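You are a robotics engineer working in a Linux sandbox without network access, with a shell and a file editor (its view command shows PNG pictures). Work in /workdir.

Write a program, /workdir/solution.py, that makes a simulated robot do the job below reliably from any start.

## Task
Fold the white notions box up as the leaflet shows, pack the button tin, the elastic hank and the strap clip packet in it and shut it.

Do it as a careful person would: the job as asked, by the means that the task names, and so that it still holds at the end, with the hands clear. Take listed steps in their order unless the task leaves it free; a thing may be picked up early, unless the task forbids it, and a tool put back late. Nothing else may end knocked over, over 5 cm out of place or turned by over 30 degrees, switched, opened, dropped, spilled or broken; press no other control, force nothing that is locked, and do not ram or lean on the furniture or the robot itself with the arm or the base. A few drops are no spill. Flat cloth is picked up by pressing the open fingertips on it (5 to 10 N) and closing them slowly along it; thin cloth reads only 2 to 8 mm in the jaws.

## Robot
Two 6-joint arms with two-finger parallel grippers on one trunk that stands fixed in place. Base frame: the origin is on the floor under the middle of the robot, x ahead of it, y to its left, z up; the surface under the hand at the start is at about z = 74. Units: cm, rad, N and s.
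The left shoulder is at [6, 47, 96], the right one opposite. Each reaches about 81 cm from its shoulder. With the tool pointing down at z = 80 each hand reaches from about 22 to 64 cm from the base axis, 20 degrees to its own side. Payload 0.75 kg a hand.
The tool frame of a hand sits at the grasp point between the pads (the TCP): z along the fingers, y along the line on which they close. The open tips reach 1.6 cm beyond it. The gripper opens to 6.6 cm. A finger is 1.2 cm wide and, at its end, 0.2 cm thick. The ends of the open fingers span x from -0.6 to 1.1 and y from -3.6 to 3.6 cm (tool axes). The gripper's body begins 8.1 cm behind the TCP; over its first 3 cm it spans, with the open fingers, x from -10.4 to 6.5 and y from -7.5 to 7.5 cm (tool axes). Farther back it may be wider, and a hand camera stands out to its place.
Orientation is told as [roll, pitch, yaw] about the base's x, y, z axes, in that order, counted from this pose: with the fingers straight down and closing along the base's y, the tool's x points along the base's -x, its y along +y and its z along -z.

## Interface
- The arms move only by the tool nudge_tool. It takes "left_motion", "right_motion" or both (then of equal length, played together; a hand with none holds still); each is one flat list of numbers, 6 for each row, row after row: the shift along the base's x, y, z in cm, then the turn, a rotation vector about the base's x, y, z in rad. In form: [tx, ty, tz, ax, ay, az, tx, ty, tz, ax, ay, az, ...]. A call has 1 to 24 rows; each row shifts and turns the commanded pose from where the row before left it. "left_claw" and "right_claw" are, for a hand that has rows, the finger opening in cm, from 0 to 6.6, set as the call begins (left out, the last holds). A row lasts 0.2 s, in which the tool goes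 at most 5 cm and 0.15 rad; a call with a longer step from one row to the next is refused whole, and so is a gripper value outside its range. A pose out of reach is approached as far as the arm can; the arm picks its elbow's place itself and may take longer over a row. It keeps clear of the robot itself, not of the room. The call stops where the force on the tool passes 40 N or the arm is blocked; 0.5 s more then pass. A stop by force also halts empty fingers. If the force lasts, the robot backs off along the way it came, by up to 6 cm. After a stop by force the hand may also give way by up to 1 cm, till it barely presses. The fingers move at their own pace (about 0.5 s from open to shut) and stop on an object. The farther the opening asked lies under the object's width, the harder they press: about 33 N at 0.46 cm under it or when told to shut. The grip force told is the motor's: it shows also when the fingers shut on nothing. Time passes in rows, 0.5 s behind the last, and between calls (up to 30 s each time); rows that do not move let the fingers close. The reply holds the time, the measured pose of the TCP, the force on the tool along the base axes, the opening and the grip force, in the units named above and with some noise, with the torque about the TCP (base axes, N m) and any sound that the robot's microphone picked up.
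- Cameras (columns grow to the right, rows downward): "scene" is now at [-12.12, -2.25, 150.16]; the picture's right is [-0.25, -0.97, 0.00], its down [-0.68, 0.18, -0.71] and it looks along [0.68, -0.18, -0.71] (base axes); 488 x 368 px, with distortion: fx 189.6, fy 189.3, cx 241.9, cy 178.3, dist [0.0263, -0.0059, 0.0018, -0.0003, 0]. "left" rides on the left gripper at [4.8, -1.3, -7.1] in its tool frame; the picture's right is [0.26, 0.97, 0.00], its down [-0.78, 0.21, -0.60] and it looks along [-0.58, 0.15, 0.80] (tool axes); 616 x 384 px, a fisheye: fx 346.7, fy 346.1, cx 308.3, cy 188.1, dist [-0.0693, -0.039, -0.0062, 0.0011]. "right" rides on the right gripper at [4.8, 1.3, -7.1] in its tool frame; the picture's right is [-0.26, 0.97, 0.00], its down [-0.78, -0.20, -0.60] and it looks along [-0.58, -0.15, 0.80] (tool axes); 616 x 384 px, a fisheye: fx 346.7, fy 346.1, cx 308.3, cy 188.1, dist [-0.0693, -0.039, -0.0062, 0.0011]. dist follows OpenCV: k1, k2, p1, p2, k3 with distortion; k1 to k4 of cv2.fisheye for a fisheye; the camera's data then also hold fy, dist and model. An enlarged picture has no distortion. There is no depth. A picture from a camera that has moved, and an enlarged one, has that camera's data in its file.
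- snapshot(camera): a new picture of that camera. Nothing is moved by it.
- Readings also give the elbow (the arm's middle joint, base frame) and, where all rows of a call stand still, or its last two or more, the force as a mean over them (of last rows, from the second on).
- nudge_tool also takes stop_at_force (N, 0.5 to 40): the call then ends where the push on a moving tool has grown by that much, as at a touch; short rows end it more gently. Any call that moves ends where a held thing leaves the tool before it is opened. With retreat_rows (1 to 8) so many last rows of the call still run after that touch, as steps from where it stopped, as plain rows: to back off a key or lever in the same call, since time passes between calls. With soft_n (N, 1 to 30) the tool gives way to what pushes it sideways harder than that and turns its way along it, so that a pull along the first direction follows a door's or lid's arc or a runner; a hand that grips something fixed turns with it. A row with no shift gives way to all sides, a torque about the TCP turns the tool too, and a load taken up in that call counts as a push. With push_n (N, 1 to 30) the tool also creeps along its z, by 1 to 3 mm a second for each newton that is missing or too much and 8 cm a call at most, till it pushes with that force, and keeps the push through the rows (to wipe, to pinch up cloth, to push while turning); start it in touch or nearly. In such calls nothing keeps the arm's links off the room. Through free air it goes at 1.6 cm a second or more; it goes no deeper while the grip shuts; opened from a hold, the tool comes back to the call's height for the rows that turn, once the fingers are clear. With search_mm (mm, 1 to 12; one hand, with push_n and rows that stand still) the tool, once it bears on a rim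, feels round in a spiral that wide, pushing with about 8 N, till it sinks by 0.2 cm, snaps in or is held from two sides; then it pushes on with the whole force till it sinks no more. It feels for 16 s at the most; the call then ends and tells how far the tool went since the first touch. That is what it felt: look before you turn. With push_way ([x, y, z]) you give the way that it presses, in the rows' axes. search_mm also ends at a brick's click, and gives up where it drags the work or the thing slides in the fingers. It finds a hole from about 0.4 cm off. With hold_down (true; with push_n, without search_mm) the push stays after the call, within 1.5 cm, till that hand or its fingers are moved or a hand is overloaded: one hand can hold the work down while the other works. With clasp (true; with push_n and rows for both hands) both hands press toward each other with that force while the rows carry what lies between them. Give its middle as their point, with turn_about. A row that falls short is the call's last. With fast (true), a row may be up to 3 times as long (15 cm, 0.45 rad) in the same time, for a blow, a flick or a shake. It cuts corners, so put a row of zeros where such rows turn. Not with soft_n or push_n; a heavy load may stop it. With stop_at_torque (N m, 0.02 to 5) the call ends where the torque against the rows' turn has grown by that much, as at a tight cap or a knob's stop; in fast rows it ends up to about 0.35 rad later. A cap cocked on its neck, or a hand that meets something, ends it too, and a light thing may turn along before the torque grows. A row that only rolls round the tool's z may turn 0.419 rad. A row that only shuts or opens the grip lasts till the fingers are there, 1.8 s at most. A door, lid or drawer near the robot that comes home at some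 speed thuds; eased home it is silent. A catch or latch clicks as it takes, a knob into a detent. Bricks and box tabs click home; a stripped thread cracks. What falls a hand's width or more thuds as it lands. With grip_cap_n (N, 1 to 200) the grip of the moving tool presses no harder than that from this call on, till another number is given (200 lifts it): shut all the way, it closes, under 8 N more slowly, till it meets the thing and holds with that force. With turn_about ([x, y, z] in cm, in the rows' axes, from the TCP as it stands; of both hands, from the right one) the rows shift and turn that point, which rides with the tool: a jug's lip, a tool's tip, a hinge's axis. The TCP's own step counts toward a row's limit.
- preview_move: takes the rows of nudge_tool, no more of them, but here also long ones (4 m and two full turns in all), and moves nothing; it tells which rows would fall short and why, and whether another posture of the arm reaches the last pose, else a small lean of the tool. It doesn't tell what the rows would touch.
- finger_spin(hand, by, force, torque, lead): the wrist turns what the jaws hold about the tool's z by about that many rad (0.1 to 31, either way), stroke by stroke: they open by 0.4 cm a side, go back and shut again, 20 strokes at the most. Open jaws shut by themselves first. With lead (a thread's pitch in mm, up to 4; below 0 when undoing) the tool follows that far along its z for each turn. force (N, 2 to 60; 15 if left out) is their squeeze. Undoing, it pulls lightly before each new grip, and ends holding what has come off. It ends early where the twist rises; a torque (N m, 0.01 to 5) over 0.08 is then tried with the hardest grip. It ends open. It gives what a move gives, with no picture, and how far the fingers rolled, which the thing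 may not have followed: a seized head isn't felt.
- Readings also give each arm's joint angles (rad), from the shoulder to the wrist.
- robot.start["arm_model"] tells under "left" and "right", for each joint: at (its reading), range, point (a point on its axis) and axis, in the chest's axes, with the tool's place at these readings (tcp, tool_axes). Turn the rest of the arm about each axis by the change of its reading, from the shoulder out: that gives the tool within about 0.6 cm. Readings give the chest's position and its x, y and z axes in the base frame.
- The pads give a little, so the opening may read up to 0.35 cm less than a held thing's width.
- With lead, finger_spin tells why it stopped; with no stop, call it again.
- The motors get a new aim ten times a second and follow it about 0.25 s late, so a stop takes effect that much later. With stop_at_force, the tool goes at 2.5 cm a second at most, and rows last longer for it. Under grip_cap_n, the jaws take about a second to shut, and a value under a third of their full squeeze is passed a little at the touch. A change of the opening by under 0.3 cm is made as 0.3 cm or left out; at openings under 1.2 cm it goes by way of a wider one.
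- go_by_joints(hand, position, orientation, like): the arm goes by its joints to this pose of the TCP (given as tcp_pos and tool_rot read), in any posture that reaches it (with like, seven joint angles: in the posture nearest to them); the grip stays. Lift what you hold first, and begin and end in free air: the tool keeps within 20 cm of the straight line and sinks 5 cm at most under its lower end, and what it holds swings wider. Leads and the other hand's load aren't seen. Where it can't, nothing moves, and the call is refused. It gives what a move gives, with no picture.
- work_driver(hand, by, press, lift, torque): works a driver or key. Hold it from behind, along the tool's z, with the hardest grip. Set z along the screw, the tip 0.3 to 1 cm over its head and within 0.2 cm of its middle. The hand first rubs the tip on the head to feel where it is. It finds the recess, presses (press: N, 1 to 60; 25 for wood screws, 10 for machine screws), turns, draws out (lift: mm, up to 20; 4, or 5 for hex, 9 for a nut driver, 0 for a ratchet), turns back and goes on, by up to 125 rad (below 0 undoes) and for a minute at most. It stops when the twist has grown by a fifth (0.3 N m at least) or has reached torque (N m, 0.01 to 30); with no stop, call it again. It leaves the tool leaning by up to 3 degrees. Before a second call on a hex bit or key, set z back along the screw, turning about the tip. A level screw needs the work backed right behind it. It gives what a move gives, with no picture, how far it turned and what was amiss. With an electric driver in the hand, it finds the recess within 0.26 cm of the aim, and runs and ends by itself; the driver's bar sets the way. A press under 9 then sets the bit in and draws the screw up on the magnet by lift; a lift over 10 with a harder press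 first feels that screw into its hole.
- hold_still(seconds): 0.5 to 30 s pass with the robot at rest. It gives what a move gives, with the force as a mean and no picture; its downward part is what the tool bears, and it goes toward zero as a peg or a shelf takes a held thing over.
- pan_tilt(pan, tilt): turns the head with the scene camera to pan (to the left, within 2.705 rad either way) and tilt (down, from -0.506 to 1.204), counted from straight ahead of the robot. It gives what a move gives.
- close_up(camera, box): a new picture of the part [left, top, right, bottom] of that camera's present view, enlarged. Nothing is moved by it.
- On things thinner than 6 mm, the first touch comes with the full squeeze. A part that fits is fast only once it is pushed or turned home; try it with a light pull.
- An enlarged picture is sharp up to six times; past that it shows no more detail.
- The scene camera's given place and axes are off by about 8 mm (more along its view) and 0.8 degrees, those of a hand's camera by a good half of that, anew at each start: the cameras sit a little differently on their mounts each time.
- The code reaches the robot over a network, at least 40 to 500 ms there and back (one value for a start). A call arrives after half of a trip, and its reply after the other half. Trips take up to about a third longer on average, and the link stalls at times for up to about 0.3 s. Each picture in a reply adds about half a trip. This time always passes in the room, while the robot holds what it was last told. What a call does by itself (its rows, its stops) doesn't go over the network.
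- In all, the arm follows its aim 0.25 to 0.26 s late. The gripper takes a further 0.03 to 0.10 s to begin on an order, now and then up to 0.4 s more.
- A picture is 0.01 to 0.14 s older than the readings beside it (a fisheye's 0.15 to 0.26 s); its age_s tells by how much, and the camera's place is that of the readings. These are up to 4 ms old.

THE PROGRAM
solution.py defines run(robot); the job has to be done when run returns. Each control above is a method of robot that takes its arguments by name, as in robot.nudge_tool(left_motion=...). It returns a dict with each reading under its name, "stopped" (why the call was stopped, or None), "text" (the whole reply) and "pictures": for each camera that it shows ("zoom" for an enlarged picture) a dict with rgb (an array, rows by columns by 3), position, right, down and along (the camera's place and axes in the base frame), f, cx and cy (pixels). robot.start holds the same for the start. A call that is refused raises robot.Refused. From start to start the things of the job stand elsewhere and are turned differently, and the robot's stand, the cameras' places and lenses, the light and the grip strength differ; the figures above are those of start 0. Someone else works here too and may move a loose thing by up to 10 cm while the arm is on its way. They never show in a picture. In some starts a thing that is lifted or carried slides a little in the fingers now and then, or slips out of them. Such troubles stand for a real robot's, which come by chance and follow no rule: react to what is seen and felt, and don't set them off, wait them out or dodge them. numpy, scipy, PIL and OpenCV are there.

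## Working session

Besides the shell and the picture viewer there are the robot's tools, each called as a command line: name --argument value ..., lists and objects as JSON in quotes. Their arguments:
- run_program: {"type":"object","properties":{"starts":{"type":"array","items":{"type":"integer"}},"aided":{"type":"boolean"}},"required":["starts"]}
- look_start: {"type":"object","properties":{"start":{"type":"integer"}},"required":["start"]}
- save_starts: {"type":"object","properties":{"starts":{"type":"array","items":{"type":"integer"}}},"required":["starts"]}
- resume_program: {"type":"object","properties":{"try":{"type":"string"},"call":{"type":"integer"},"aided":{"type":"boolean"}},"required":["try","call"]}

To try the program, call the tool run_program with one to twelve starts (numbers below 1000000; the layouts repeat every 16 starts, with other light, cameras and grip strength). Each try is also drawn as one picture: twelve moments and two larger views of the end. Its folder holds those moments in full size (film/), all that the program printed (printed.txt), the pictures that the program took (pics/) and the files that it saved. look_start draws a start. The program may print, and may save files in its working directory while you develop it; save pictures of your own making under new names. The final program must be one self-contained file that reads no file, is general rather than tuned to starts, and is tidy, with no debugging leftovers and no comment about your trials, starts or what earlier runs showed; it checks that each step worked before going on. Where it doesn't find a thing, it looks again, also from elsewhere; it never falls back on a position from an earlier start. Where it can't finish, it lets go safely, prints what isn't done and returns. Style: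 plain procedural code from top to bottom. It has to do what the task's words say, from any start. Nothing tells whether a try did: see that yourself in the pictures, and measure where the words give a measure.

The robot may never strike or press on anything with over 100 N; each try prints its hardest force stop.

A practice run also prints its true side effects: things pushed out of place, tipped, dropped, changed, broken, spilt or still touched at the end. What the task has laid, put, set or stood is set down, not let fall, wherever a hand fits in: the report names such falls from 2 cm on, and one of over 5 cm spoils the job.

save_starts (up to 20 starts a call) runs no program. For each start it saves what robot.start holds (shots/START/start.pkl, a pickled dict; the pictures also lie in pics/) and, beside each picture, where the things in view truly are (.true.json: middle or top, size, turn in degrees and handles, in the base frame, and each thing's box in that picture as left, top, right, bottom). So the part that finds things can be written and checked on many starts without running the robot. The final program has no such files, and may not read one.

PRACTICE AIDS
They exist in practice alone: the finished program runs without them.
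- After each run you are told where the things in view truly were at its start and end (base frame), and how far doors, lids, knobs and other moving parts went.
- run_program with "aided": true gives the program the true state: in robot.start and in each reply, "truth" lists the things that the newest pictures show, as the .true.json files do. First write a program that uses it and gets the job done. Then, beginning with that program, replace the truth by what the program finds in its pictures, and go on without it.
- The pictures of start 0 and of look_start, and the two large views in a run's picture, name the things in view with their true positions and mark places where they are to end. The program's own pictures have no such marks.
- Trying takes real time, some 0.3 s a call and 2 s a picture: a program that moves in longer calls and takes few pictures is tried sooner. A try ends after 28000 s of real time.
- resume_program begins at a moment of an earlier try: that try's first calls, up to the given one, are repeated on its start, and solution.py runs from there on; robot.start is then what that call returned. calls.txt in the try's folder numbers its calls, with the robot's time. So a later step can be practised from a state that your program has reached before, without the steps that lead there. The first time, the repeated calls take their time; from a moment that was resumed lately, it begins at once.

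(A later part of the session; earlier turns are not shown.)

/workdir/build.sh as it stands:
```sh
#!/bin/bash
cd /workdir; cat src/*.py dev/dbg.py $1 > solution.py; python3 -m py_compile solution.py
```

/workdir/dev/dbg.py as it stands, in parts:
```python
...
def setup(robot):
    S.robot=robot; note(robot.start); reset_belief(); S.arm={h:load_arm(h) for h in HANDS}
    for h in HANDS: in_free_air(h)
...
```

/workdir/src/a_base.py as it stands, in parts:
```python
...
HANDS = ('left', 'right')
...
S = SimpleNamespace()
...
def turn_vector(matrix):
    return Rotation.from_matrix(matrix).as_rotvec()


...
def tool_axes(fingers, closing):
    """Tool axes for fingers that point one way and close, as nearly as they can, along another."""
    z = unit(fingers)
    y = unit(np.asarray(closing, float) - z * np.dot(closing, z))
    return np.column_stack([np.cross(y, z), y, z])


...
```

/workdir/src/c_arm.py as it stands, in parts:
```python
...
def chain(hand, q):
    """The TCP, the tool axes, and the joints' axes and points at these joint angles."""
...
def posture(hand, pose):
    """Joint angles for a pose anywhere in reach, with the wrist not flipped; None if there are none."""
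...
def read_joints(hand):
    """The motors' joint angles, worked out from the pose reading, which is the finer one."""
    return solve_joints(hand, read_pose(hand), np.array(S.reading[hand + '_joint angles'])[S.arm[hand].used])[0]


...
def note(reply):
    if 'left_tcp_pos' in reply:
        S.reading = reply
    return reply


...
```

```bash
cd /workdir; cat > dev/an8.py <<'E'
import pickle,sys,numpy as np
np.set_printoptions(precision=2,suppress=True,linewidth=200)
LOG,A=pickle.load(open(sys.argv[1],'rb'))
last={}
for h,tag,c,q,F,t in LOG:
    if h in last and h==sys.argv[2] and tag[0] in eval(sys.argv[3]):
        print(tag,'move',np.degrees(c-last[h][0]).round(1),'moved',np.degrees(q-last[h][1]).round(2),'dq',np.degrees(c-q).round(2))
    last[h]=(c,q)
E
python3 dev/an8.py runs/013_start10/log.pkl right "(0,2)"
```

```text
(0, 'osc') move [-2.2 -2.2  2.2 -2.2 -2.2 -2.2] moved [-2.11 -2.28  1.99 -2.08 -1.89 -2.34] dq [ 0.25  0.7   0.4  -0.97 -1.26  0.87]
(0, 'osc') move [ 4.4  4.4 -4.4  4.4  4.4  4.4] moved [ 4.34  3.19 -3.04  3.63  3.6   4.82] dq [ 0.31  1.91 -0.96 -0.2  -0.46  0.45]
(0, 'osc') move [-4.4 -4.4  4.4 -4.4 -4.4 -4.4] moved [-4.23 -3.03  3.07 -3.72 -3.6  -4.66] dq [ 0.14  0.53  0.37 -0.88 -1.26  0.71]
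(0, 'osc') move [ 4.4  4.4 -4.4  4.4  4.4  4.4] moved [ 3.87  3.45 -3.41  3.79  3.62  4.26] dq [ 0.67  1.49 -0.62 -0.27 -0.47  0.85]
(0, 'osc') move [-4.4 -4.4  4.4 -4.4 -4.4 -4.4] moved [-4.17 -3.68  3.59 -3.75 -3.72 -4.53] dq [ 0.44  0.77  0.19 -0.92 -1.15  0.98]
(0, 'still') move [0. 0. 0. 0. 0. 0.] moved [-0.09 -0.08  0.14 -0.02 -0.18 -0.02] dq [ 0.53  0.85  0.06 -0.9  -0.97  1.  ]
(0, 'osc') move [ 4.4  4.4 -4.4  4.4  4.4  4.4] moved [ 4.26  3.56 -3.42  3.96  3.81  4.64] dq [ 0.66  1.69 -0.93 -0.46 -0.38  0.76]
(0, 'still') move [0. 0. 0. 0. 0. 0.] moved [ 0.08  0.12 -0.17 -0.02  0.22  0.03] dq [ 0.59  1.57 -0.75 -0.44 -0.6   0.73]
(0, 'osc') move [-2.9 -4.1  4.3 -0.6 -0.4 -0.7] moved [-2.66 -3.35  3.31 -0.42 -0.08 -0.64] dq [ 0.36  0.81  0.2  -0.63 -0.93  0.66]
(0, 'osc') move [ 2.7  2.6 -0.3 -0.7  0.2 -3. ] moved [ 2.49  1.63  0.06 -0.7   0.09 -2.93] dq [ 0.54  1.8  -0.14 -0.59 -0.82  0.61]
(0, 'osc') move [-1.1  1.  -3.4  0.7 -0.7  3.7] moved [-0.64  1.07 -2.85  0.37 -0.66  3.43] dq [ 0.05  1.71 -0.73 -0.28 -0.89  0.87]
(0, 'osc') move [ 0.9 -0.4  2.5  0.2  0.2 -1.1] moved [ 0.44  0.02  1.52  0.39 -0.03 -0.59] dq [ 0.48  1.26  0.27 -0.52 -0.64  0.4 ]
(0, 'osc') move [-0.5  0.3  0.3 -3.3 -0.3 -2.4] moved [-0.31  0.01  0.73 -2.94 -0.34 -2.93] dq [ 0.28  1.53 -0.17 -0.92 -0.59  0.93]
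(0, 'osc') move [-2.   0.4  0.7  0.5  0.8  2. ] moved [-1.87  0.02  0.45  0.02  0.93  1.86] dq [ 0.15  1.91  0.1  -0.39 -0.69  1.08]
(0, 'osc') move [-1.1 -0.9 -1.1  2.3 -3.   0. ] moved [-1.25  0.07 -0.62  2.42 -2.27  0.25] dq [ 0.31  0.92 -0.41 -0.51 -1.4   0.88]
(0, 'osc') move [ 2.9  1.1 -2.  -2.1  2.6  1.3] moved [ 2.51  0.24 -1.43 -1.91  1.37  1.12] dq [ 0.65  1.77 -0.94 -0.71 -0.18  1.05]
(0, 'small') move [ 0.2  0.2 -0.3  0.2  0.2  0.2] moved [ 0.37  0.08 -0.2  -0.05  0.32  0.39] dq [ 0.54  1.94 -0.99 -0.41 -0.24  0.91]
(0, 'small') move [ 0.2  0.2 -0.3  0.2  0.2  0.2] moved [ 0.06  0.38 -0.35  0.41  0.48 -0.02] dq [ 0.73  1.81 -0.9  -0.56 -0.48  1.18]
(0, 'small') move [ 0.2  0.2 -0.3  0.2  0.2  0.2] moved [ 0.47  0.2  -0.07 -0.01 -0.01  0.87] dq [ 0.51  1.86 -1.07 -0.3  -0.22  0.56]
(0, 'small') move [ 0.2  0.2 -0.3  0.2  0.2  0.2] moved [ 0.08  0.47 -0.67  0.37  0.75  0.02] dq [ 0.68  1.64 -0.66 -0.42 -0.72  0.79]
(0, 'small') move [ 0.2  0.2 -0.3  0.2  0.2  0.2] moved [ 0.59 -0.02 -0.06  0.03  0.08  0.46] dq [ 0.34  1.92 -0.85 -0.2  -0.54  0.58]
(0, 'small') move [ 0.2  0.2 -0.3  0.2  0.2  0.2] moved [ 0.03  0.5  -0.18  0.42  0.19 -0.06] dq [ 0.56  1.66 -0.91 -0.37 -0.48  0.88]
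(0, 'small') move [ 0.2  0.2 -0.3  0.2  0.2  0.2] moved [ 0.48  0.07 -0.14  0.31  0.08  0.41] dq [ 0.33  1.84 -1.02 -0.43 -0.31  0.73]
(0, 'small') move [ 0.2  0.2 -0.3  0.2  0.2  0.2] moved [ 0.14  0.36 -0.2   0.05  0.04  0.22] dq [ 0.44  1.74 -1.07 -0.23 -0.11  0.76]
(0, 'small') move [-0.2 -0.2  0.3 -0.2 -0.2 -0.2] moved [ 0.02 -0.05  0.03  0.04 -0.02 -0.11] dq [ 0.17  1.53 -0.85 -0.52 -0.34  0.62]
(0, 'small') move [-0.2 -0.2  0.3 -0.2 -0.2 -0.2] moved [-0.15  0.03 -0.06 -0.19  0.02 -0.07] dq [ 0.07  1.26 -0.54 -0.58 -0.61  0.44]
(0, 'small') move [-0.2 -0.2  0.3 -0.2 -0.2 -0.2] moved [-0.32  0.01 -0.   -0.34 -0.14 -0.34] dq [ 0.15  1.   -0.29 -0.49 -0.72  0.53]
(0, 'small') move [-0.2 -0.2  0.3 -0.2 -0.2 -0.2] moved [-0.31 -0.03  0.06 -0.05 -0.07 -0.06] dq [ 0.2   0.78 -0.1  -0.69 -0.9   0.34]
(0, 'small') move [-0.2 -0.2  0.3 -0.2 -0.2 -0.2] moved [-0.34 -0.1   0.14 -0.07 -0.48 -0.87] dq [ 0.29  0.63  0.01 -0.87 -0.67  0.96]
(0, 'small') move [-0.2 -0.2  0.3 -0.2 -0.2 -0.2] moved [ 0.   -0.36  0.22 -0.44 -0.06  0.15] dq [ 0.04  0.73  0.03 -0.69 -0.86  0.56]
(0, 'small') move [-0.2 -0.2  0.3 -0.2 -0.2 -0.2] moved [-0.2  -0.17  0.22 -0.49 -0.2   0.03] dq [-0.01  0.65  0.07 -0.44 -0.91  0.28]
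(0, 'small') move [-0.2 -0.2  0.3 -0.2 -0.2 -0.2] moved [-0.49 -0.46  0.49  0.02 -0.59 -0.6 ] dq [ 0.23  0.87 -0.17 -0.71 -0.57  0.64]
(2, 'go') move [  6.5  15.  -17.5  -1.3 -18.2   0.6] moved [  6.57  13.24 -15.4   -1.48 -19.14   0.54] dq [ 0.22  1.57 -2.94 -0.59  1.11  0.64]
(2, 'osc') move [-2.2 -2.2  2.2 -2.2 -2.2 -2.2] moved [-2.12 -0.2   0.58 -1.81 -1.61 -2.23] dq [ 0.14 -0.43 -1.32 -0.98  0.52  0.67]
(2, 'osc') move [ 4.4  4.4 -4.4  4.4  4.4  4.4] moved [ 4.62  2.41 -3.04  3.66  3.64  4.62] dq [-0.08  1.56 -2.68 -0.24  1.27  0.45]
(2, 'osc') move [-4.4 -4.4  4.4 -4.4 -4.4 -4.4] moved [-4.83 -2.52  3.45 -3.66 -4.19 -4.53] dq [ 0.34 -0.33 -1.73 -0.98  1.07  0.58]
(2, 'osc') move [ 4.4  4.4 -4.4  4.4  4.4  4.4] moved [ 4.61  2.93 -3.78  3.64  4.14  4.2 ] dq [ 0.14  1.14 -2.36 -0.22  1.33  0.78]
(2, 'osc') move [-4.4 -4.4  4.4 -4.4 -4.4 -4.4] moved [-4.52 -2.47  3.12 -3.71 -3.89 -4.3 ] dq [ 0.26 -0.78 -1.07 -0.92  0.82  0.68]
(2, 'still') move [0. 0. 0. 0. 0. 0.] moved [-0.   -0.04  0.12  0.02 -0.04 -0.11] dq [ 0.26 -0.74 -1.2  -0.94  0.86  0.8 ]
(2, 'osc') move [ 4.4  4.4 -4.4  4.4  4.4  4.4] moved [ 4.82  2.5  -3.49  3.44  4.19  4.97] dq [-0.17  1.16 -2.11  0.03  1.07  0.22]
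(2, 'still') move [0. 0. 0. 0. 0. 0.] moved [-0.01  0.15 -0.35  0.02  0.36  0.02] dq [-0.16  1.02 -1.75  0.01  0.7   0.2 ]
(2, 'osc') move [-4.1 -0.9  0.3 -2.9 -3.4 -1.4] moved [-4.74  0.01  0.62 -1.94 -3.85 -1.82] dq [ 0.45  0.1  -2.11 -0.93  1.13  0.6 ]
(2, 'osc') move [-0.2 -0.4 -0.1 -0.1  2.5  0.5] moved [-0.01 -0.11 -0.   -0.3   1.99  0.13] dq [ 0.28 -0.23 -2.16 -0.71  1.61  1.01]
(2, 'osc') move [ 3.2  0.2  0.  -1.3 -2.7 -2.5] moved [ 3.44 -0.04 -0.06 -1.15 -1.57 -2.06] dq [ 0.08  0.03 -2.1  -0.83  0.5   0.55]
(2, 'osc') move [ 0.9  0.8  0.3 -0.1 -0.6 -0.6] moved [ 0.68  0.   -0.03 -0.3  -0.89 -0.7 ] dq [ 0.28  0.87 -1.77 -0.64  0.75  0.63]
(2, 'osc') move [-3.7 -3.7  2.6  3.4  0.   3.3] moved [-3.67 -2.18  2.12  3.19 -0.17  3.23] dq [ 0.24 -0.62 -1.29 -0.42  0.94  0.74]
(2, 'osc') move [ 3.2  2.6 -3.1 -2.8  2.7  0.3] moved [ 3.32  0.84 -2.3  -2.45  2.72  0.56] dq [ 0.07  1.1  -2.07 -0.79  0.95  0.51]
(2, 'osc') move [-2.4 -2.5  3.1 -0.  -2.3  0.3] moved [-2.64 -0.68  2.01 -0.07 -1.71 -0.22] dq [ 0.3  -0.71 -0.95 -0.73  0.4   1.02]
(2, 'osc') move [ 0.   0.4 -1.7 -0.2  2.4 -0.9] moved [-0.03 -0.06 -0.48 -0.23  1.66 -0.36] dq [ 0.35 -0.22 -2.19 -0.73  1.12  0.5 ]
(2, 'small') move [ 0.2  0.2 -0.2  0.2  0.2  0.2] moved [ 0.23 -0.02 -0.29 -0.01  0.27  0.1 ] dq [ 0.38  0.06 -2.16 -0.46  1.11  0.65]
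(2, 'small') move [ 0.2  0.2 -0.2  0.2  0.2  0.2] moved [ 0.24 -0.11  0.07  0.38 -0.05  0.15] dq [ 0.38  0.42 -2.48 -0.59  1.41  0.75]
(2, 'small') move [ 0.2  0.2 -0.2  0.2  0.2  0.2] moved [ 0.39  0.06 -0.44  0.06  0.55  0.41] dq [ 0.24  0.61 -2.29 -0.4   1.11  0.59]
(2, 'small') move [ 0.2  0.2 -0.2  0.2  0.2  0.2] moved [ 0.32  0.04 -0.22  0.05  0.18  0.53] dq [ 0.17  0.82 -2.32 -0.2   1.18  0.31]
(2, 'small') move [ 0.2  0.2 -0.2  0.2  0.2  0.2] moved [ 0.11 -0.03 -0.13  0.42  0.05  0.06] dq [ 0.31  1.11 -2.45 -0.36  1.38  0.49]
(2, 'small') move [ 0.2  0.2 -0.2  0.2  0.2  0.2] moved [ 0.36  0.08 -0.33  0.    0.42  0.53] dq [ 0.2   1.28 -2.37 -0.12  1.21  0.21]
(2, 'small') move [ 0.2  0.2 -0.2  0.2  0.2  0.2] moved [ 0.26  0.31 -0.39 -0.02  0.3   0.33] dq [ 0.19  1.22 -2.23  0.15  1.16  0.14]
(2, 'small') move [ 0.2  0.2 -0.2  0.2  0.2  0.2] moved [ 0.19  0.31 -0.6   0.53  0.91  0.1 ] dq [ 0.25  1.16 -1.88 -0.13  0.5   0.29]
(2, 'small') move [-0.2 -0.2  0.2 -0.2 -0.2 -0.2] moved [ 0.02  0.03  0.04  0.19 -0.46 -0.16] dq [-0.03  0.88 -1.68 -0.58  0.71  0.2 ]
(2, 'small') move [-0.2 -0.2  0.2 -0.2 -0.2 -0.2] moved [-0.17  0.01  0.04 -0.34 -0.42 -0.11] dq [-0.11  0.62 -1.46 -0.49  0.88  0.05]
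(2, 'small') move [-0.2 -0.2  0.2 -0.2 -0.2 -0.2] moved [-0.31  0.02  0.44 -0.39 -0.5  -0.2 ] dq [-0.05  0.35 -1.65 -0.35  1.13  0.  ]
(2, 'small') move [-0.2 -0.2  0.2 -0.2 -0.2 -0.2] moved [-0.29 -0.05  0.19 -0.11 -0.09 -0.3 ] dq [-0.01  0.16 -1.59 -0.49  0.97  0.05]
(2, 'small') move [-0.2 -0.2  0.2 -0.2 -0.2 -0.2] moved [-0.35 -0.02  0.12 -0.1  -0.08 -0.78] dq [ 0.09 -0.08 -1.46 -0.64  0.81  0.58]
(2, 'small') move [-0.2 -0.2  0.2 -0.2 -0.2 -0.2] moved [-0.15 -0.01  0.36 -0.3  -0.46 -0.15] dq [-0.01 -0.32 -1.57 -0.59  1.01  0.47]
(2, 'small') move [-0.2 -0.2  0.2 -0.2 -0.2 -0.2] moved [-0.24 -0.    0.11 -0.27 -0.01 -0.21] dq [-0.02 -0.56 -1.43 -0.58  0.78  0.43]
(2, 'small') move [-0.2 -0.2  0.2 -0.2 -0.2 -0.2] moved [-0.4  -0.17  0.09  0.06 -0.18 -0.51] dq [ 0.14 -0.64 -1.26 -0.89  0.71  0.69]
```

```bash
cd /workdir; cat > dev/lib.py <<'E'
import glob,pickle,sys
_src=''.join(open(f).read() for f in sorted(glob.glob('/workdir/src/*.py')))
exec(_src)
np.set_printoptions(precision=2,suppress=True,linewidth=200)
E
cat > dev/an8b.py <<'E'
exec(open('/workdir/dev/lib.py').read())
from scipy.optimize import least_squares
for run in ('013_start10','013_start3'):
  LOG,S.arm=pickle.load(open(f'runs/{run}/log.pkl','rb'))
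  for h in HANDS:
    L=[l for l in LOG if l[0]==h]
    rows=[]
    for a,b in zip(L,L[1:]):
        mv=b[3]-a[3]
        if b[1][1] in('osc','go') and np.all(np.abs(mv)>np.radians(1.0)): rows.append((b[2],b[3],np.sign(mv),b[1]))
    def res(x,full=False):
        out=[]
        for c,q,sg,tag in rows:
            p,R,ax,pt=chain(h,q)
            lever=np.linalg.norm((pt[4]-pt[1])[:2])
            d=np.radians(x[6:12]).copy(); d[1]+=np.radians(x[12])*(lever-45)/10; d[2]+=np.radians(x[13])*(lever-45)/10
            p1,R1=chain(h,q+sg*d)[:2]; p0,R0=chain(h,c)[:2]
            out.append(np.r_[p1-p0-x[:3],20*(turn_vector(R1@R0.T)-np.radians(x[3:6]))])
        return np.array(out) if full else np.ravel(out)
    r=least_squares(res,np.zeros(14)); e=res(r.x,True)
    print(run,h,len(rows),'bias',r.x[:6],'dead',r.x[6:12],'slope',r.x[12:],'rms',e.std(0))
    print([round(float(np.linalg.norm((chain(h,q)[3][4]-chain(h,q)[3][1])[:2])),0) for c,q,sg,tag in rows])
E
python3 dev/an8b.py
```

```text
013_start10 left 12 bias [-0.12  0.14 -0.33  0.3   0.23  0.03] dead [0.03 0.64 0.55 0.26 0.29 0.11] slope [0.06 0.03] rms [0.13 0.12 0.33 0.08 0.05 0.05]
[30.0, 31.0, 30.0, 31.0, 30.0, 32.0, 46.0, 47.0, 45.0, 47.0, 45.0, 47.0]
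013_start10 right 17 bias [-0.31 -0.32 -0.01  0.15  0.38  0.16] dead [-0.03  0.75  0.63  0.23  0.44  0.04] slope [ 0.12 -0.03] rms [0.12 0.13 0.48 0.12 0.04 0.07]
[29.0, 31.0, 29.0, 31.0, 29.0, 31.0, 46.0, 45.0, 46.0, 45.0, 46.0, 52.0, 51.0, 52.0, 51.0, 52.0, 26.0]
013_start3 left 12 bias [-0.15  0.19 -0.29  0.58  0.14  0.09] dead [0.05 0.69 0.39 0.24 0.27 0.06] slope [ 0.05 -0.05] rms [0.08 0.05 0.29 0.08 0.04 0.04]
[30.0, 31.0, 30.0, 31.0, 30.0, 31.0, 46.0, 47.0, 46.0, 47.0, 46.0, 47.0]
013_start3 right 17 bias [-0.27 -0.29 -0.03  0.04  0.39  0.09] dead [-0.05  0.79  0.72  0.31  0.46  0.12] slope [ 0.1  -0.03] rms [0.11 0.11 0.5  0.14 0.06 0.04]
[29.0, 31.0, 29.0, 31.0, 29.0, 31.0, 46.0, 45.0, 46.0, 45.0, 47.0, 52.0, 51.0, 52.0, 51.0, 52.0, 26.0]
```

```bash
cd /workdir; cat > dev/an8b.py <<'E'
exec(open('/workdir/dev/lib.py').read())
from scipy.optimize import least_squares
for run in ('013_start10','013_start3'):
  LOG,S.arm=pickle.load(open(f'runs/{run}/log.pkl','rb'))
  for h in HANDS:
    L=[l for l in LOG if l[0]==h]
    rows=[]
    for a,b in zip(L,L[1:]):
        mv=b[3]-a[3]
        if np.all(np.abs(mv[1:3])>np.radians(0.3)): rows.append((b[2],b[3],np.sign(mv)*(np.abs(mv)>np.radians(.15)),b[1]))
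    def res(x,full=False):
        out=[]
        for c,q,sg,tag in rows:
            p,R,ax,pt=chain(h,q)
            l2=np.linalg.norm((pt[4]-pt[1])[:2]); l3=np.linalg.norm((pt[4]-pt[2])[:2])
            d=np.radians(x[6:12]).copy(); d[1]+=np.radians(x[12])*(l2-45)/10
            sag=np.radians([0,x[13]*(l2-45)/10,x[14]*(l2-45)/10,0,0,0])
            p1,R1=chain(h,q+sg*d+sag)[:2]; p0,R0=chain(h,c)[:2]
            out.append(np.r_[p1-p0-x[:3],20*(turn_vector(R1@R0.T)-np.radians(x[3:6]))])
        return np.array(out) if full else np.ravel(out)
    r=least_squares(res,np.zeros(15)); e=res(r.x,True)
    print(run,h,len(rows),'bias',r.x[:6],'dead',r.x[6:12],'slope',r.x[12:],'rms',e.std(0))
    for t in sorted(set(x[3] for x in rows)):
        k=[i for i,x in enumerate(rows) if x[3]==t]; print('   ',t,len(k),e[k].mean(0),e[k].std(0))
E
python3 dev/an8b.py; python3 - <<'E'
import pickle,numpy as np
np.set_printoptions(precision=3,suppress=True,linewidth=200)
for s in (10,3):
    st=pickle.load(open(f'/workdir/shots/{s}/start.pkl','rb'))
    print(st['left_tcp_pos'],st['right_tcp_pos'],st['left_tool_rot'],st['right_tool_rot'],st['left_joint angles'])
print(st['arm_model']['left'])
E
```

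```text
013_start10 left 25 bias [-0.13  0.18 -0.57  0.61  0.61  0.02] dead [0.05 0.79 0.49 0.3  0.25 0.12] slope [ 0.11 -0.57 -0.05] rms [0.11 0.09 0.1  0.05 0.1  0.05]
    (0, 'osc') 9 [-0.02 -0.04  0.05  0.01  0.09 -0.01] [0.07 0.08 0.07 0.04 0.02 0.05]
    (0, 'small') 3 [-0.06  0.01  0.09  0.04  0.04 -0.07] [0.02 0.05 0.06 0.04 0.08 0.05]
    (1, 'go') 1 [ 0.13  0.08 -0.03  0.05 -0.17  0.04] [0. 0. 0. 0. 0. 0.]
    (1, 'osc') 9 [-0.    0.05 -0.07 -0.03 -0.08  0.03] [0.15 0.08 0.12 0.04 0.03 0.05]
    (1, 'small') 2 [ 0.08  0.02 -0.03  0.02 -0.1  -0.02] [0.02 0.01 0.   0.02 0.01 0.01]
    (9, 'go') 1 [ 0.08 -0.25  0.04 -0.07  0.2  -0.02] [0. 0. 0. 0. 0. 0.]
013_start10 right 34 bias [-0.28 -0.34 -0.09  0.01  0.54  0.14] dead [0.04 0.82 0.52 0.17 0.25 0.13] slope [ 0.14 -0.7   0.01] rms [0.11 0.12 0.1  0.06 0.15 0.06]
    (0, 'osc') 8 [-0.04  0.07  0.07 -0.05  0.17 -0.  ] [0.09 0.09 0.05 0.03 0.05 0.08]
    (0, 'small') 3 [-0.01 -0.01  0.08 -0.    0.17 -0.04] [0.09 0.08 0.02 0.06 0.06 0.05]
    (1, 'go') 1 [ 0.06 -0.07 -0.12  0.03 -0.04  0.  ] [0. 0. 0. 0. 0. 0.]
    (1, 'osc') 8 [-0.03 -0.    0.03  0.01 -0.08  0.03] [0.09 0.09 0.08 0.03 0.05 0.05]
    (1, 'small') 2 [-0.05  0.02  0.04 -0.01 -0.08 -0.02] [0.1  0.03 0.02 0.05 0.05 0.02]
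    (2, 'go') 1 [-0.01 -0.2  -0.12  0.04 -0.15  0.  ] [0. 0. 0. 0. 0. 0.]
    (2, 'osc') 8 [ 0.02 -0.04 -0.11  0.04 -0.11  0.02] [0.14 0.11 0.08 0.04 0.04 0.05]
    (2, 'small') 2 [ 0.16 -0.12 -0.02 -0.06 -0.14 -0.07] [0.03 0.01 0.04 0.02 0.08 0.01]
    (9, 'go') 1 [ 0.15  0.32 -0.03  0.12  0.31 -0.07] [0. 0. 0. 0. 0. 0.]
013_start3 left 24 bias [-0.1   0.18 -0.49  0.86  0.46  0.06] dead [0.09 0.89 0.47 0.18 0.25 0.13] slope [ 0.14 -0.62  0.07] rms [0.08 0.07 0.07 0.06 0.1  0.04]
    (0, 'osc') 10 [-0.05 -0.03  0.05  0.01  0.07 -0.  ] [0.08 0.05 0.03 0.05 0.05 0.03]
    (0, 'small') 2 [ 0.02 -0.01  0.08  0.01  0.05 -0.04] [0.01 0.01 0.   0.07 0.01 0.  ]
    (1, 'go') 1 [ 0.04 -0.02 -0.07 -0.03 -0.14  0.07] [0. 0. 0. 0. 0. 0.]
    (1, 'osc') 9 [ 0.01  0.03 -0.06 -0.02 -0.09  0.01] [0.06 0.06 0.05 0.04 0.03 0.05]
    (1, 'small') 1 [ 0.09  0.13 -0.04  0.12 -0.1  -0.02] [0. 0. 0. 0. 0. 0.]
    (9, 'go') 1 [ 0.19 -0.14  0.05 -0.05  0.22  0.03] [0. 0. 0. 0. 0. 0.]
013_start3 right 33 bias [-0.26 -0.29 -0.1  -0.11  0.63  0.06] dead [0.01 0.83 0.57 0.22 0.26 0.14] slope [ 0.15 -0.72  0.01] rms [0.1  0.11 0.08 0.06 0.14 0.06]
    (0, 'osc') 8 [-0.04  0.03  0.03 -0.04  0.16  0.02] [0.06 0.09 0.03 0.04 0.06 0.02]
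    (0, 'small') 5 [-0.02  0.06  0.08 -0.06  0.1  -0.06] [0.1  0.05 0.03 0.04 0.05 0.05]
    (1, 'go') 1 [ 0.15 -0.08  0.02  0.03 -0.06 -0.11] [0. 0. 0. 0. 0. 0.]
    (1, 'osc') 8 [-0.    0.02  0.05  0.01 -0.11  0.04] [0.06 0.04 0.03 0.03 0.06 0.04]
    (2, 'go') 1 [ 0.13 -0.18 -0.08 -0.   -0.14  0.02] [0. 0. 0. 0. 0. 0.]
    (2, 'osc') 9 [ 0.   -0.08 -0.12  0.04 -0.12 -0.01] [0.13 0.07 0.04 0.04 0.05 0.07]
    (9, 'go') 1 [ 0.13  0.34  0.04  0.16  0.28 -0.03] [0. 0. 0. 0. 0. 0.]
[36.24, 29.12, 98.58] [28.77, -1.45, 104.11] [0.009, 0.012, -0.002] [-0.017, 0.008, 0.005] [0.534, 0.014, 0.0, 1.806, 0.0, 1.339, 0.531]
[37.06, 29.39, 99.24] [28.82, -0.92, 103.67] [0.007, 0.012, -0.001] [-0.015, 0.008, 0.004] [0.515, 0.026, 0.0, 1.768, 0.0, 1.363, 0.513]
{'at': [0.51557, 0.02618, 0.0, 1.76732, 0.00052, 1.36258, 0.51278], 'range': [[-3.05433, 3.05433], [-1.81514, 1.22173], [0.0, 0.0], [0.03491, 3.10669], [-3.05433, 3.05433], [-1.8326, 2.19911], [-3.05433, 3.05433]], 'point': [[6.0, 47.0, -4.8], [6.0, 47.0, 0.0], [6.0, 47.0, 0.0], [11.86, 43.68, 29.83], [28.83, 34.06, 25.42], [37.32, 29.25, 23.21], [37.18, 29.32, 12.74]], 'axis': [[0.0, 0.0, -1.0], [0.493, 0.87, 0.0], [0.0, 0.0, 0.0], [0.493, 0.87, 0.0], [-0.8485, 0.4809, 0.2209], [0.4929, 0.8701, -0.0004], [0.0128, -0.0067, 0.9999]], 'slides': [False, False, False, False, False, False, False], 'tcp': [37.07, 29.39, 3.24], 'tool_axes': [[-0.9999, 0.0018, 0.012], [0.0019, 1.0, 0.0067], [-0.012, 0.0067, -0.9999]]}
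```

```bash
cd /workdir; cat > dev/e8.py <<'E'
LOG=[]
def raw(paths):
    kw={}
    for h,qs in paths.items():
        arm=S.arm[h]; rows=[]; p,R=chain(h,arm.cmd)[:2]
        for q in qs:
            pn,Rn=chain(h,q)[:2]; rows+=[*(pn-p),*turn_vector(Rn@R.T)]; p,R=pn,Rn
        arm.cmd=qs[-1]; kw[h+'_motion']=[float(v) for v in rows]
    r=note(S.robot.nudge_tool(**kw))
    for h in paths: LOG.append((h,None,S.arm[h].cmd.copy(),read_joints(h),np.r_[r[h+'_force'],r[h+'_moment']],r['time_s']))
def to(h,goal):
    c=S.arm[h].cmd
    fine=[chain(h,c+t*(goal-c))[:2] for t in np.linspace(0,1,11)]
    rate=max(max(np.linalg.norm(b[0]-a[0])/3.5,np.linalg.norm(turn_vector(b[1]@a[1].T))/0.12) for a,b in zip(fine,fine[1:]))
    n=max(2,int(np.ceil(10*rate))); P=[c+(goal-c)*k/n for k in range(1,n+1)]
    for i in range(0,n,24): raw({h:P[i:i+24]})
def run(robot):
    setup(robot)
    rng=np.random.default_rng(int(robot.start['left_tcp_pos'][0]*100))
    for h in HANDS: S.arm[h].cmd=read_joints(h)
    park=lambda h,s: to(h,posture(h,(np.array([26,40*s,100.]),tool_axes([0,0,-1],[0,1,0]))))
    park('left',1); park('right',-1)
    for h,s in (('right',-1),('left',1)):
        n=0
        while n<45:
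            P=np.array([rng.uniform(24,46),s*rng.uniform(-8,30),rng.uniform(85,92)])
            a=rng.uniform(-1.2,1.2)
            q=posture(h,(P,tool_axes([rng.uniform(-.5,.5),rng.uniform(-.6,.4)*s,-1],[np.sin(a),np.cos(a),0])))
            if q is None or q[2]<.35: continue
            to(h,q); n+=1
        park(h,s)
    pickle.dump((LOG,S.arm),open('log.pkl','wb'))
E
./build.sh dev/e8.py
```

```text
(no output)
```

run_program --starts '[10,21]' --aided true

```text
start 10: the program ran to its end; ended at 239 s after 94 calls; force stops 0; side effects: none; picture: runs/014_start10/film.png
truly, at the start (base frame, cm): white notions box middle [40.4, 8.5, 74.1], turned 180.0 degrees; button tin middle [33.7, 36.0, 75.0], turned -88.0 degrees; white notions box inside top [40.4, 8.3, 74.3], turned 180.0 degrees; elastic hank middle [44.0, 38.2, 74.9], turned -96.0 degrees; strap clip packet middle [42.7, -33.1, 75.0], turned -77.0 degrees; white notions box inner wall middle [40.4, 24.2, 74.1], turned to 0.0 degrees (shut 90.0, open 0.0); white notions box wall top middle [40.4, 21.8, 74.1], turned to -0.0 degrees (shut 90.0, open 0.0); white notions box front wall middle [40.4, 19.3, 74.1], turned to -0.0 degrees (shut 90.0, open 0.0); white notions box right front ear middle [30.1, 19.5, 74.1], turned to -0.0 degrees (shut 90.0, open 0.0); white notions box left front ear middle [50.7, 19.5, 74.1], turned to -0.0 degrees (shut 90.0, open 0.0); white notions box right back ear middle [30.1, -2.3, 74.1], turned to 0.0 degrees (shut 90.0, open 0.0); white notions box right side middle [30.1, 8.5, 74.1], turned to 0.0 degrees (shut 90.0, open 0.0); white notions box right lid wing middle [31.0, -12.9, 74.1], turned to 0.0 degrees (shut 90.0, open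 0.0); white notions box back wall middle [40.4, -2.4, 74.1], turned to -0.0 degrees (shut 90.0, open 0.0); white notions box lid middle [40.4, -12.7, 74.1], turned to 0.0 degrees (shut 90.0, open 0.0); white notions box left side middle [50.7, 8.4, 74.1], turned to 0.0 degrees (shut 90.0, open 0.0)
truly, at the end (base frame, cm): white notions box middle [40.4, 8.5, 74.1], turned 180.0 degrees; button tin middle [33.7, 36.0, 75.0], turned -88.0 degrees; white notions box inside top [40.4, 8.3, 74.3], turned 180.0 degrees; elastic hank middle [44.0, 38.2, 74.9], turned -96.0 degrees; strap clip packet middle [42.7, -33.1, 75.0], turned -77.0 degrees; white notions box right front ear middle [30.1, 19.5, 74.1], turned to -0.0 degrees (shut 90.0, open 0.0); white notions box inner wall middle [40.4, 24.2, 74.1], turned to 0.0 degrees (shut 90.0, open 0.0); white notions box wall top middle [40.4, 21.8, 74.1], turned to -0.0 degrees (shut 90.0, open 0.0); white notions box lid flap middle [40.4, -22.5, 74.1], turned to 0.0 degrees (shut 90.0, open 0.0); white notions box front wall middle [40.4, 19.3, 74.1], turned to -0.0 degrees (shut 90.0, open 0.0); white notions box right lid wing middle [31.0, -12.9, 74.1], turned to 0.0 degrees (shut 90.0, open 0.0); white notions box lid middle [40.4, -12.7, 74.1], turned to 0.0 degrees (shut 90.0, open 0.0); white notions box left front ear middle [50.7, 19.5, 74.1], turned to -0.0 degrees (shut 90.0, open 0.0); white notions box right side middle [30.1, 8.5, 74.1], turned to 0.0 degrees (shut 90.0, open 0.0); white notions box left lid wing middle [49.7, -13.0, 74.1], turned to 0.0 degrees (shut 90.0, open 0.0)
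truly, parts that move: white notions box inner wall turns from 90 (shut) to 0 (open) degrees: 0 at the start, 0 to 0 on the way, 0 at the end; white notions box wall top turns from 90 (shut) to 0 (open) degrees: -0 at the start, -0 to -0 on the way, -0 at the end; white notions box front wall turns from 90 (shut) to 0 (open) degrees: -0 at the start, -0 to -0 on the way, -0 at the end; white notions box right front ear turns from 90 (shut) to 0 (open) degrees: -0 at the start, -0 to -0 on the way, -0 at the end; white notions box left front ear turns from 90 (shut) to 0 (open) degrees: -0 at the start, -0 to -0 on the way, -0 at the end; white notions box right back ear turns from 90 (shut) to 0 (open) degrees: 0 at the start, 0 to 0 on the way, 0 at the end; white notions box right side turns from 90 (shut) to 0 (open) degrees: 0 at the start, 0 to 0 on the way, 0 at the end; white notions box right lid wing turns from 90 (shut) to 0 (open) degrees: 0 at the start, 0 to 0 on the way, 0 at the end

start 21: the program ran to its end; ended at 253 s after 94 calls; force stops 0; side effects: none; picture: runs/014_start21/film.png
truly, at the start (base frame, cm): white notions box middle [43.3, -1.1, 74.1], turned 147.0 degrees; button tin middle [33.3, 27.3, 75.0], turned -81.0 degrees; white notions box inside top [43.2, -1.3, 74.3], turned 147.0 degrees; elastic hank middle [47.2, 28.3, 74.9], turned -91.0 degrees; strap clip packet middle [45.1, -40.9, 75.0], turned -66.0 degrees; white notions box right front ear middle [40.6, 13.7, 74.1], turned to -0.0 degrees (shut 90.0, open 0.0); white notions box right side middle [34.6, 4.4, 74.1], turned to 0.0 degrees (shut 90.0, open 0.0); white notions box wall top middle [50.5, 10.1, 74.1], turned to 0.0 degrees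 (shut 90.0, open 0.0); white notions box inner wall middle [51.8, 12.1, 74.1], turned to 0.0 degrees (shut 90.0, open 0.0); white notions box front wall middle [49.2, 8.0, 74.1], turned to -0.0 degrees (shut 90.0, open 0.0); white notions box right back ear middle [28.8, -4.6, 74.1], turned to 0.0 degrees (shut 90.0, open 0.0); white notions box right lid wing middle [23.9, -14.1, 74.1], turned to 0.0 degrees (shut 90.0, open 0.0); white notions box back wall middle [37.5, -10.2, 74.1], turned to -0.0 degrees (shut 90.0, open 0.0); white notions box lid middle [31.9, -18.9, 74.1], turned to 0.0 degrees (shut 90.0, open 0.0); white notions box left front ear middle [57.9, 2.6, 74.1], turned to -0.0 degrees (shut 90.0, open 0.0); white notions box lid flap middle [26.6, -27.2, 74.1], turned to 0.0 degrees (shut 90.0, open 0.0)
truly, at the end (base frame, cm): white notions box middle [43.3, -1.1, 74.1], turned 147.0 degrees; button tin middle [33.3, 27.3, 75.0], turned -81.0 degrees; white notions box inside top [43.2, -1.3, 74.3], turned 147.0 degrees; elastic hank middle [47.2, 28.3, 74.9], turned -91.0 degrees; strap clip packet middle [45.1, -40.9, 75.0], turned -66.0 degrees; white notions box lid flap middle [26.6, -27.2, 74.1], turned to 0.0 degrees (shut 90.0, open 0.0); white notions box left lid wing middle [39.6, -24.2, 74.1], turned to 0.0 degrees (shut 90.0, open 0.0); white notions box lid middle [31.9, -18.9, 74.1], turned to 0.0 degrees (shut 90.0, open 0.0); white notions box right lid wing middle [23.9, -14.1, 74.1], turned to 0.0 degrees (shut 90.0, open 0.0); white notions box right front ear middle [40.6, 13.7, 74.1], turned to -0.0 degrees (shut 90.0, open 0.0); white notions box left back ear middle [46.2, -15.7, 74.1], turned to 0.0 degrees (shut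 90.0, open 0.0); white notions box back wall middle [37.5, -10.2, 74.1], turned to -0.0 degrees (shut 90.0, open 0.0); white notions box right back ear middle [28.8, -4.6, 74.1], turned to 0.0 degrees (shut 90.0, open 0.0)
truly, parts that move: white notions box right front ear turns from 90 (shut) to 0 (open) degrees: -0 at the start, -0 to -0 on the way, -0 at the end; white notions box right side turns from 90 (shut) to 0 (open) degrees: 0 at the start, 0 to 0 on the way, 0 at the end; white notions box wall top turns from 90 (shut) to 0 (open) degrees: 0 at the start, 0 to 0 on the way, 0 at the end; white notions box inner wall turns from 90 (shut) to 0 (open) degrees: 0 at the start, 0 to 0 on the way, 0 at the end; white notions box front wall turns from 90 (shut) to 0 (open) degrees: -0 at the start, -0 to -0 on the way, -0 at the end; white notions box right back ear turns from 90 (shut) to 0 (open) degrees: 0 at the start, 0 to 0 on the way, 0 at the end; white notions box right lid wing turns from 90 (shut) to 0 (open) degrees: 0 at the start, 0 to 0 on the way, 0 at the end; white notions box back wall turns from 90 (shut) to 0 (open) degrees: -0 at the start, -0 to -0 on the way, -0 at the end
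```

```bash
cd /workdir; cat > dev/an8b.py <<'E'
exec(open('/workdir/dev/lib.py').read())
from scipy.optimize import least_squares
K=np.array([43,265,227,10,37,10.4])
def levers(h,q):
    p,R,ax,pt=chain(h,q)
    P=[pt[2],pt[4],p-10*R[:,2]]
    L=np.array([-np.cross(ax,c-pt)[:,2] for c in P])/100   # torque per N of weight
    L[0,2:]=0; L[1,3:]=0
    return L
for run in ('014_start10','014_start21'):
  LOG,S.arm=pickle.load(open(f'runs/{run}/log.pkl','rb'))
  for h in HANDS:
    L=[l for l in LOG if l[0]==h]
    rows=[]
    for a,b in zip(L,L[1:]):
        mv=b[3]-a[3]
        if np.all(np.abs(mv[1:3])>np.radians(0.5)): rows.append((b[2],b[3],np.sign(mv)*(np.abs(mv)>np.radians(.15)),levers(h,b[3])))
    def res(x,full=False):
        out=[]
        for c,q,sg,Lv in rows:
            tau=np.array([5,7,9.4])@Lv
            d=np.radians(x[6:12])+x[12]*np.abs(tau)/K
            sag=-(x[13:16]@Lv)/K
            sag[3:]*=x[16]
            p1,R1=chain(h,q+sg*d+sag)[:2]; p0,R0=chain(h,c)[:2]
            out.append(np.r_[p1-p0-x[:3],20*(turn_vector(R1@R0.T)-np.radians(x[3:6]))])
        return np.array(out) if full else np.ravel(out)
    r=least_squares(res,np.r_[np.zeros(13),1,1,1,1]); e=res(r.x,True)
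    print(run,h,len(rows),'bias',r.x[:6],'dead',r.x[6:12],'slope',r.x[12:],'rms',e.std(0))
E
python3 dev/an8b.py
```

```text
014_start10 left 42 bias [ 0.06 -0.1   0.44 -0.3  -0.51  0.03] dead [ 0.03  0.49  0.31 -0.01  0.19  0.18] slope [ 0.16 13.18 -2.48  7.39  0.08] rms [0.09 0.08 0.08 0.17 0.14 0.12]
014_start10 right 43 bias [-0.01 -0.07  1.02  0.95 -0.45  0.03] dead [0.02 0.42 0.22 0.25 0.22 0.24] slope [ 0.2  10.85  1.39  4.88 -0.26] rms [0.14 0.11 0.09 0.12 0.19 0.1 ]
014_start21 left 43 bias [ 0.06  0.01  0.71 -0.62 -0.51  0.01] dead [0.04 0.8  0.43 0.19 0.28 0.23] slope [ 0.02 15.52 -0.73  5.21 -0.03] rms [0.1  0.1  0.09 0.17 0.19 0.1 ]
014_start21 right 45 bias [-0.13 -0.04  0.67  0.77 -0.15  0.07] dead [0.01 0.38 0.16 0.04 0.09 0.31] slope [ 0.19 12.79 -0.66  4.93  0.08] rms [0.14 0.11 0.1  0.12 0.23 0.13]
```

```bash
cd /workdir; sed -i 's/20\*(turn_vector(R1@R0.T)-np.radians(x\[3:6\]))/20*(turn_vector(R0.T@R1)-np.radians(x[3:6]))/' dev/an8b.py; python3 dev/an8b.py; cat > dev/an8c.py <<'E'
exec(open('/workdir/dev/lib.py').read())
from scipy.optimize import least_squares
K=np.array([43,265,227,10,37,10.4])
def levers(h,q):
    p,R,ax,pt=chain(h,q)
    P=[pt[2],pt[4],p-10*R[:,2]]
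    L=np.array([-np.cross(ax,c-pt)[:,2] for c in P])/100
    L[0,2:]=0; L[1,3:]=0
    return L
sets=[]
for run in ('014_start10','014_start21'):
  LOG,A=pickle.load(open(f'runs/{run}/log.pkl','rb')); S.arm=A
  for h in HANDS:
    L=[l for l in LOG if l[0]==h]
    rows=[]
    for a,b in zip(L,L[1:]):
        mv=b[3]-a[3]
        if np.all(np.abs(mv[1:3])>np.radians(0.5)): rows.append((chain(h,b[2])[:2],b[3],np.sign(mv)*(np.abs(mv)>np.radians(.15)),levers(h,b[3])))
    sets.append((A,h,rows))
def res(x,full=False):
    out=[]
    for k,(A,h,rows) in enumerate(sets):
        S.arm=A; b=x[14+6*k:20+6*k]
        for (p0,R0),q,sg,Lv in rows:
            sag=-np.r_[0,x[7]*Lv[0,1]+x[8]*Lv[2,1],x[9]*Lv[2,2],x[10]*Lv[2,3],x[11]*Lv[2,4],0]
            d=x[:6]+np.abs(sag)*x[6]
            p1,R1=chain(h,q+np.radians(sg*d+sag))[:2]
            out.append(np.r_[p1-p0-b[:3],20*(turn_vector(R0.T@R1)-np.radians(b[3:6]))])
    return np.array(out) if full else np.r_[np.ravel(out),x[12:14]]
r=least_squares(res,np.r_[np.full(6,.3),.2,2,1,1,1,1,0,0,np.zeros(24)],max_nfev=15); print(r.x[:12],r.x[14:].reshape(4,6),res(r.x,True).std(0))
E
python3 dev/an8c.py
```

```text
014_start10 left 42 bias [ 0.09 -0.13  0.47  0.51 -0.78  0.04] dead [0.02 0.5  0.3  0.02 0.18 0.19] slope [ 0.16 11.65 -0.86  6.55  0.11] rms [0.1  0.08 0.08 0.06 0.06 0.08]
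014_start10 right 43 bias [-0.03 -0.09  0.97 -1.13 -0.4  -0.05] dead [0.04 0.43 0.22 0.08 0.16 0.2 ] slope [ 0.19 12.21  0.05  5.28  0.08] rms [0.13 0.11 0.09 0.05 0.05 0.06]
014_start21 left 43 bias [ 0.09 -0.02  0.73  0.8  -0.84 -0.01] dead [0.05 0.61 0.31 0.1  0.26 0.22] slope [ 0.13 12.55  0.49  5.04  0.08] rms [0.1  0.09 0.08 0.05 0.04 0.06]
014_start21 right 45 bias [-0.07  0.03  0.8  -1.15 -0.51 -0.06] dead [0.01 0.41 0.2  0.04 0.09 0.24] slope [0.18 8.49 4.19 2.45 0.4 ] rms [0.14 0.11 0.1  0.05 0.07 0.06]
[0.04 0.18 0.3  0.16 0.16 0.22 0.5  1.   2.17 0.9  4.96 2.48] [[ 0.05 -0.08  0.49  0.49 -0.78  0.04]
 [-0.07 -0.12  1.02 -1.14 -0.4  -0.05]
 [ 0.05  0.02  0.74  0.76 -0.82 -0.01]
 [-0.14 -0.05  0.81 -1.1  -0.48 -0.08]] [0.12 0.1  0.08 0.05 0.05 0.06]
```

```bash
cd /workdir; sed -i 's/max_nfev=15/max_nfev=60,x_scale="jac"/; s/x\[10\]\*Lv\[2,3\],x\[11\]\*Lv\[2,4\],0\]/x[10]*Lv[2,3],x[11]*Lv[2,4],0]/' dev/an8c.py; sed -i 's/d=x\[:6\]+np.abs(sag)\*x\[6\]/d=x[:6]+np.r_[0,x[6]*np.abs(Lv[2,1]),0,0,0,0]/' dev/an8c.py; python3 dev/an8c.py
```

```text
[0.04 0.13 0.42 0.2  0.18 0.22 1.4  1.32 1.98 0.99 5.88 3.07] [[ 0.06 -0.08  0.49  0.48 -0.79  0.04]
 [-0.06 -0.12  1.01 -1.14 -0.4  -0.05]
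 [ 0.05  0.02  0.73  0.75 -0.82 -0.01]
 [-0.13 -0.04  0.81 -1.1  -0.48 -0.08]] [0.12 0.09 0.08 0.05 0.05 0.06]
```

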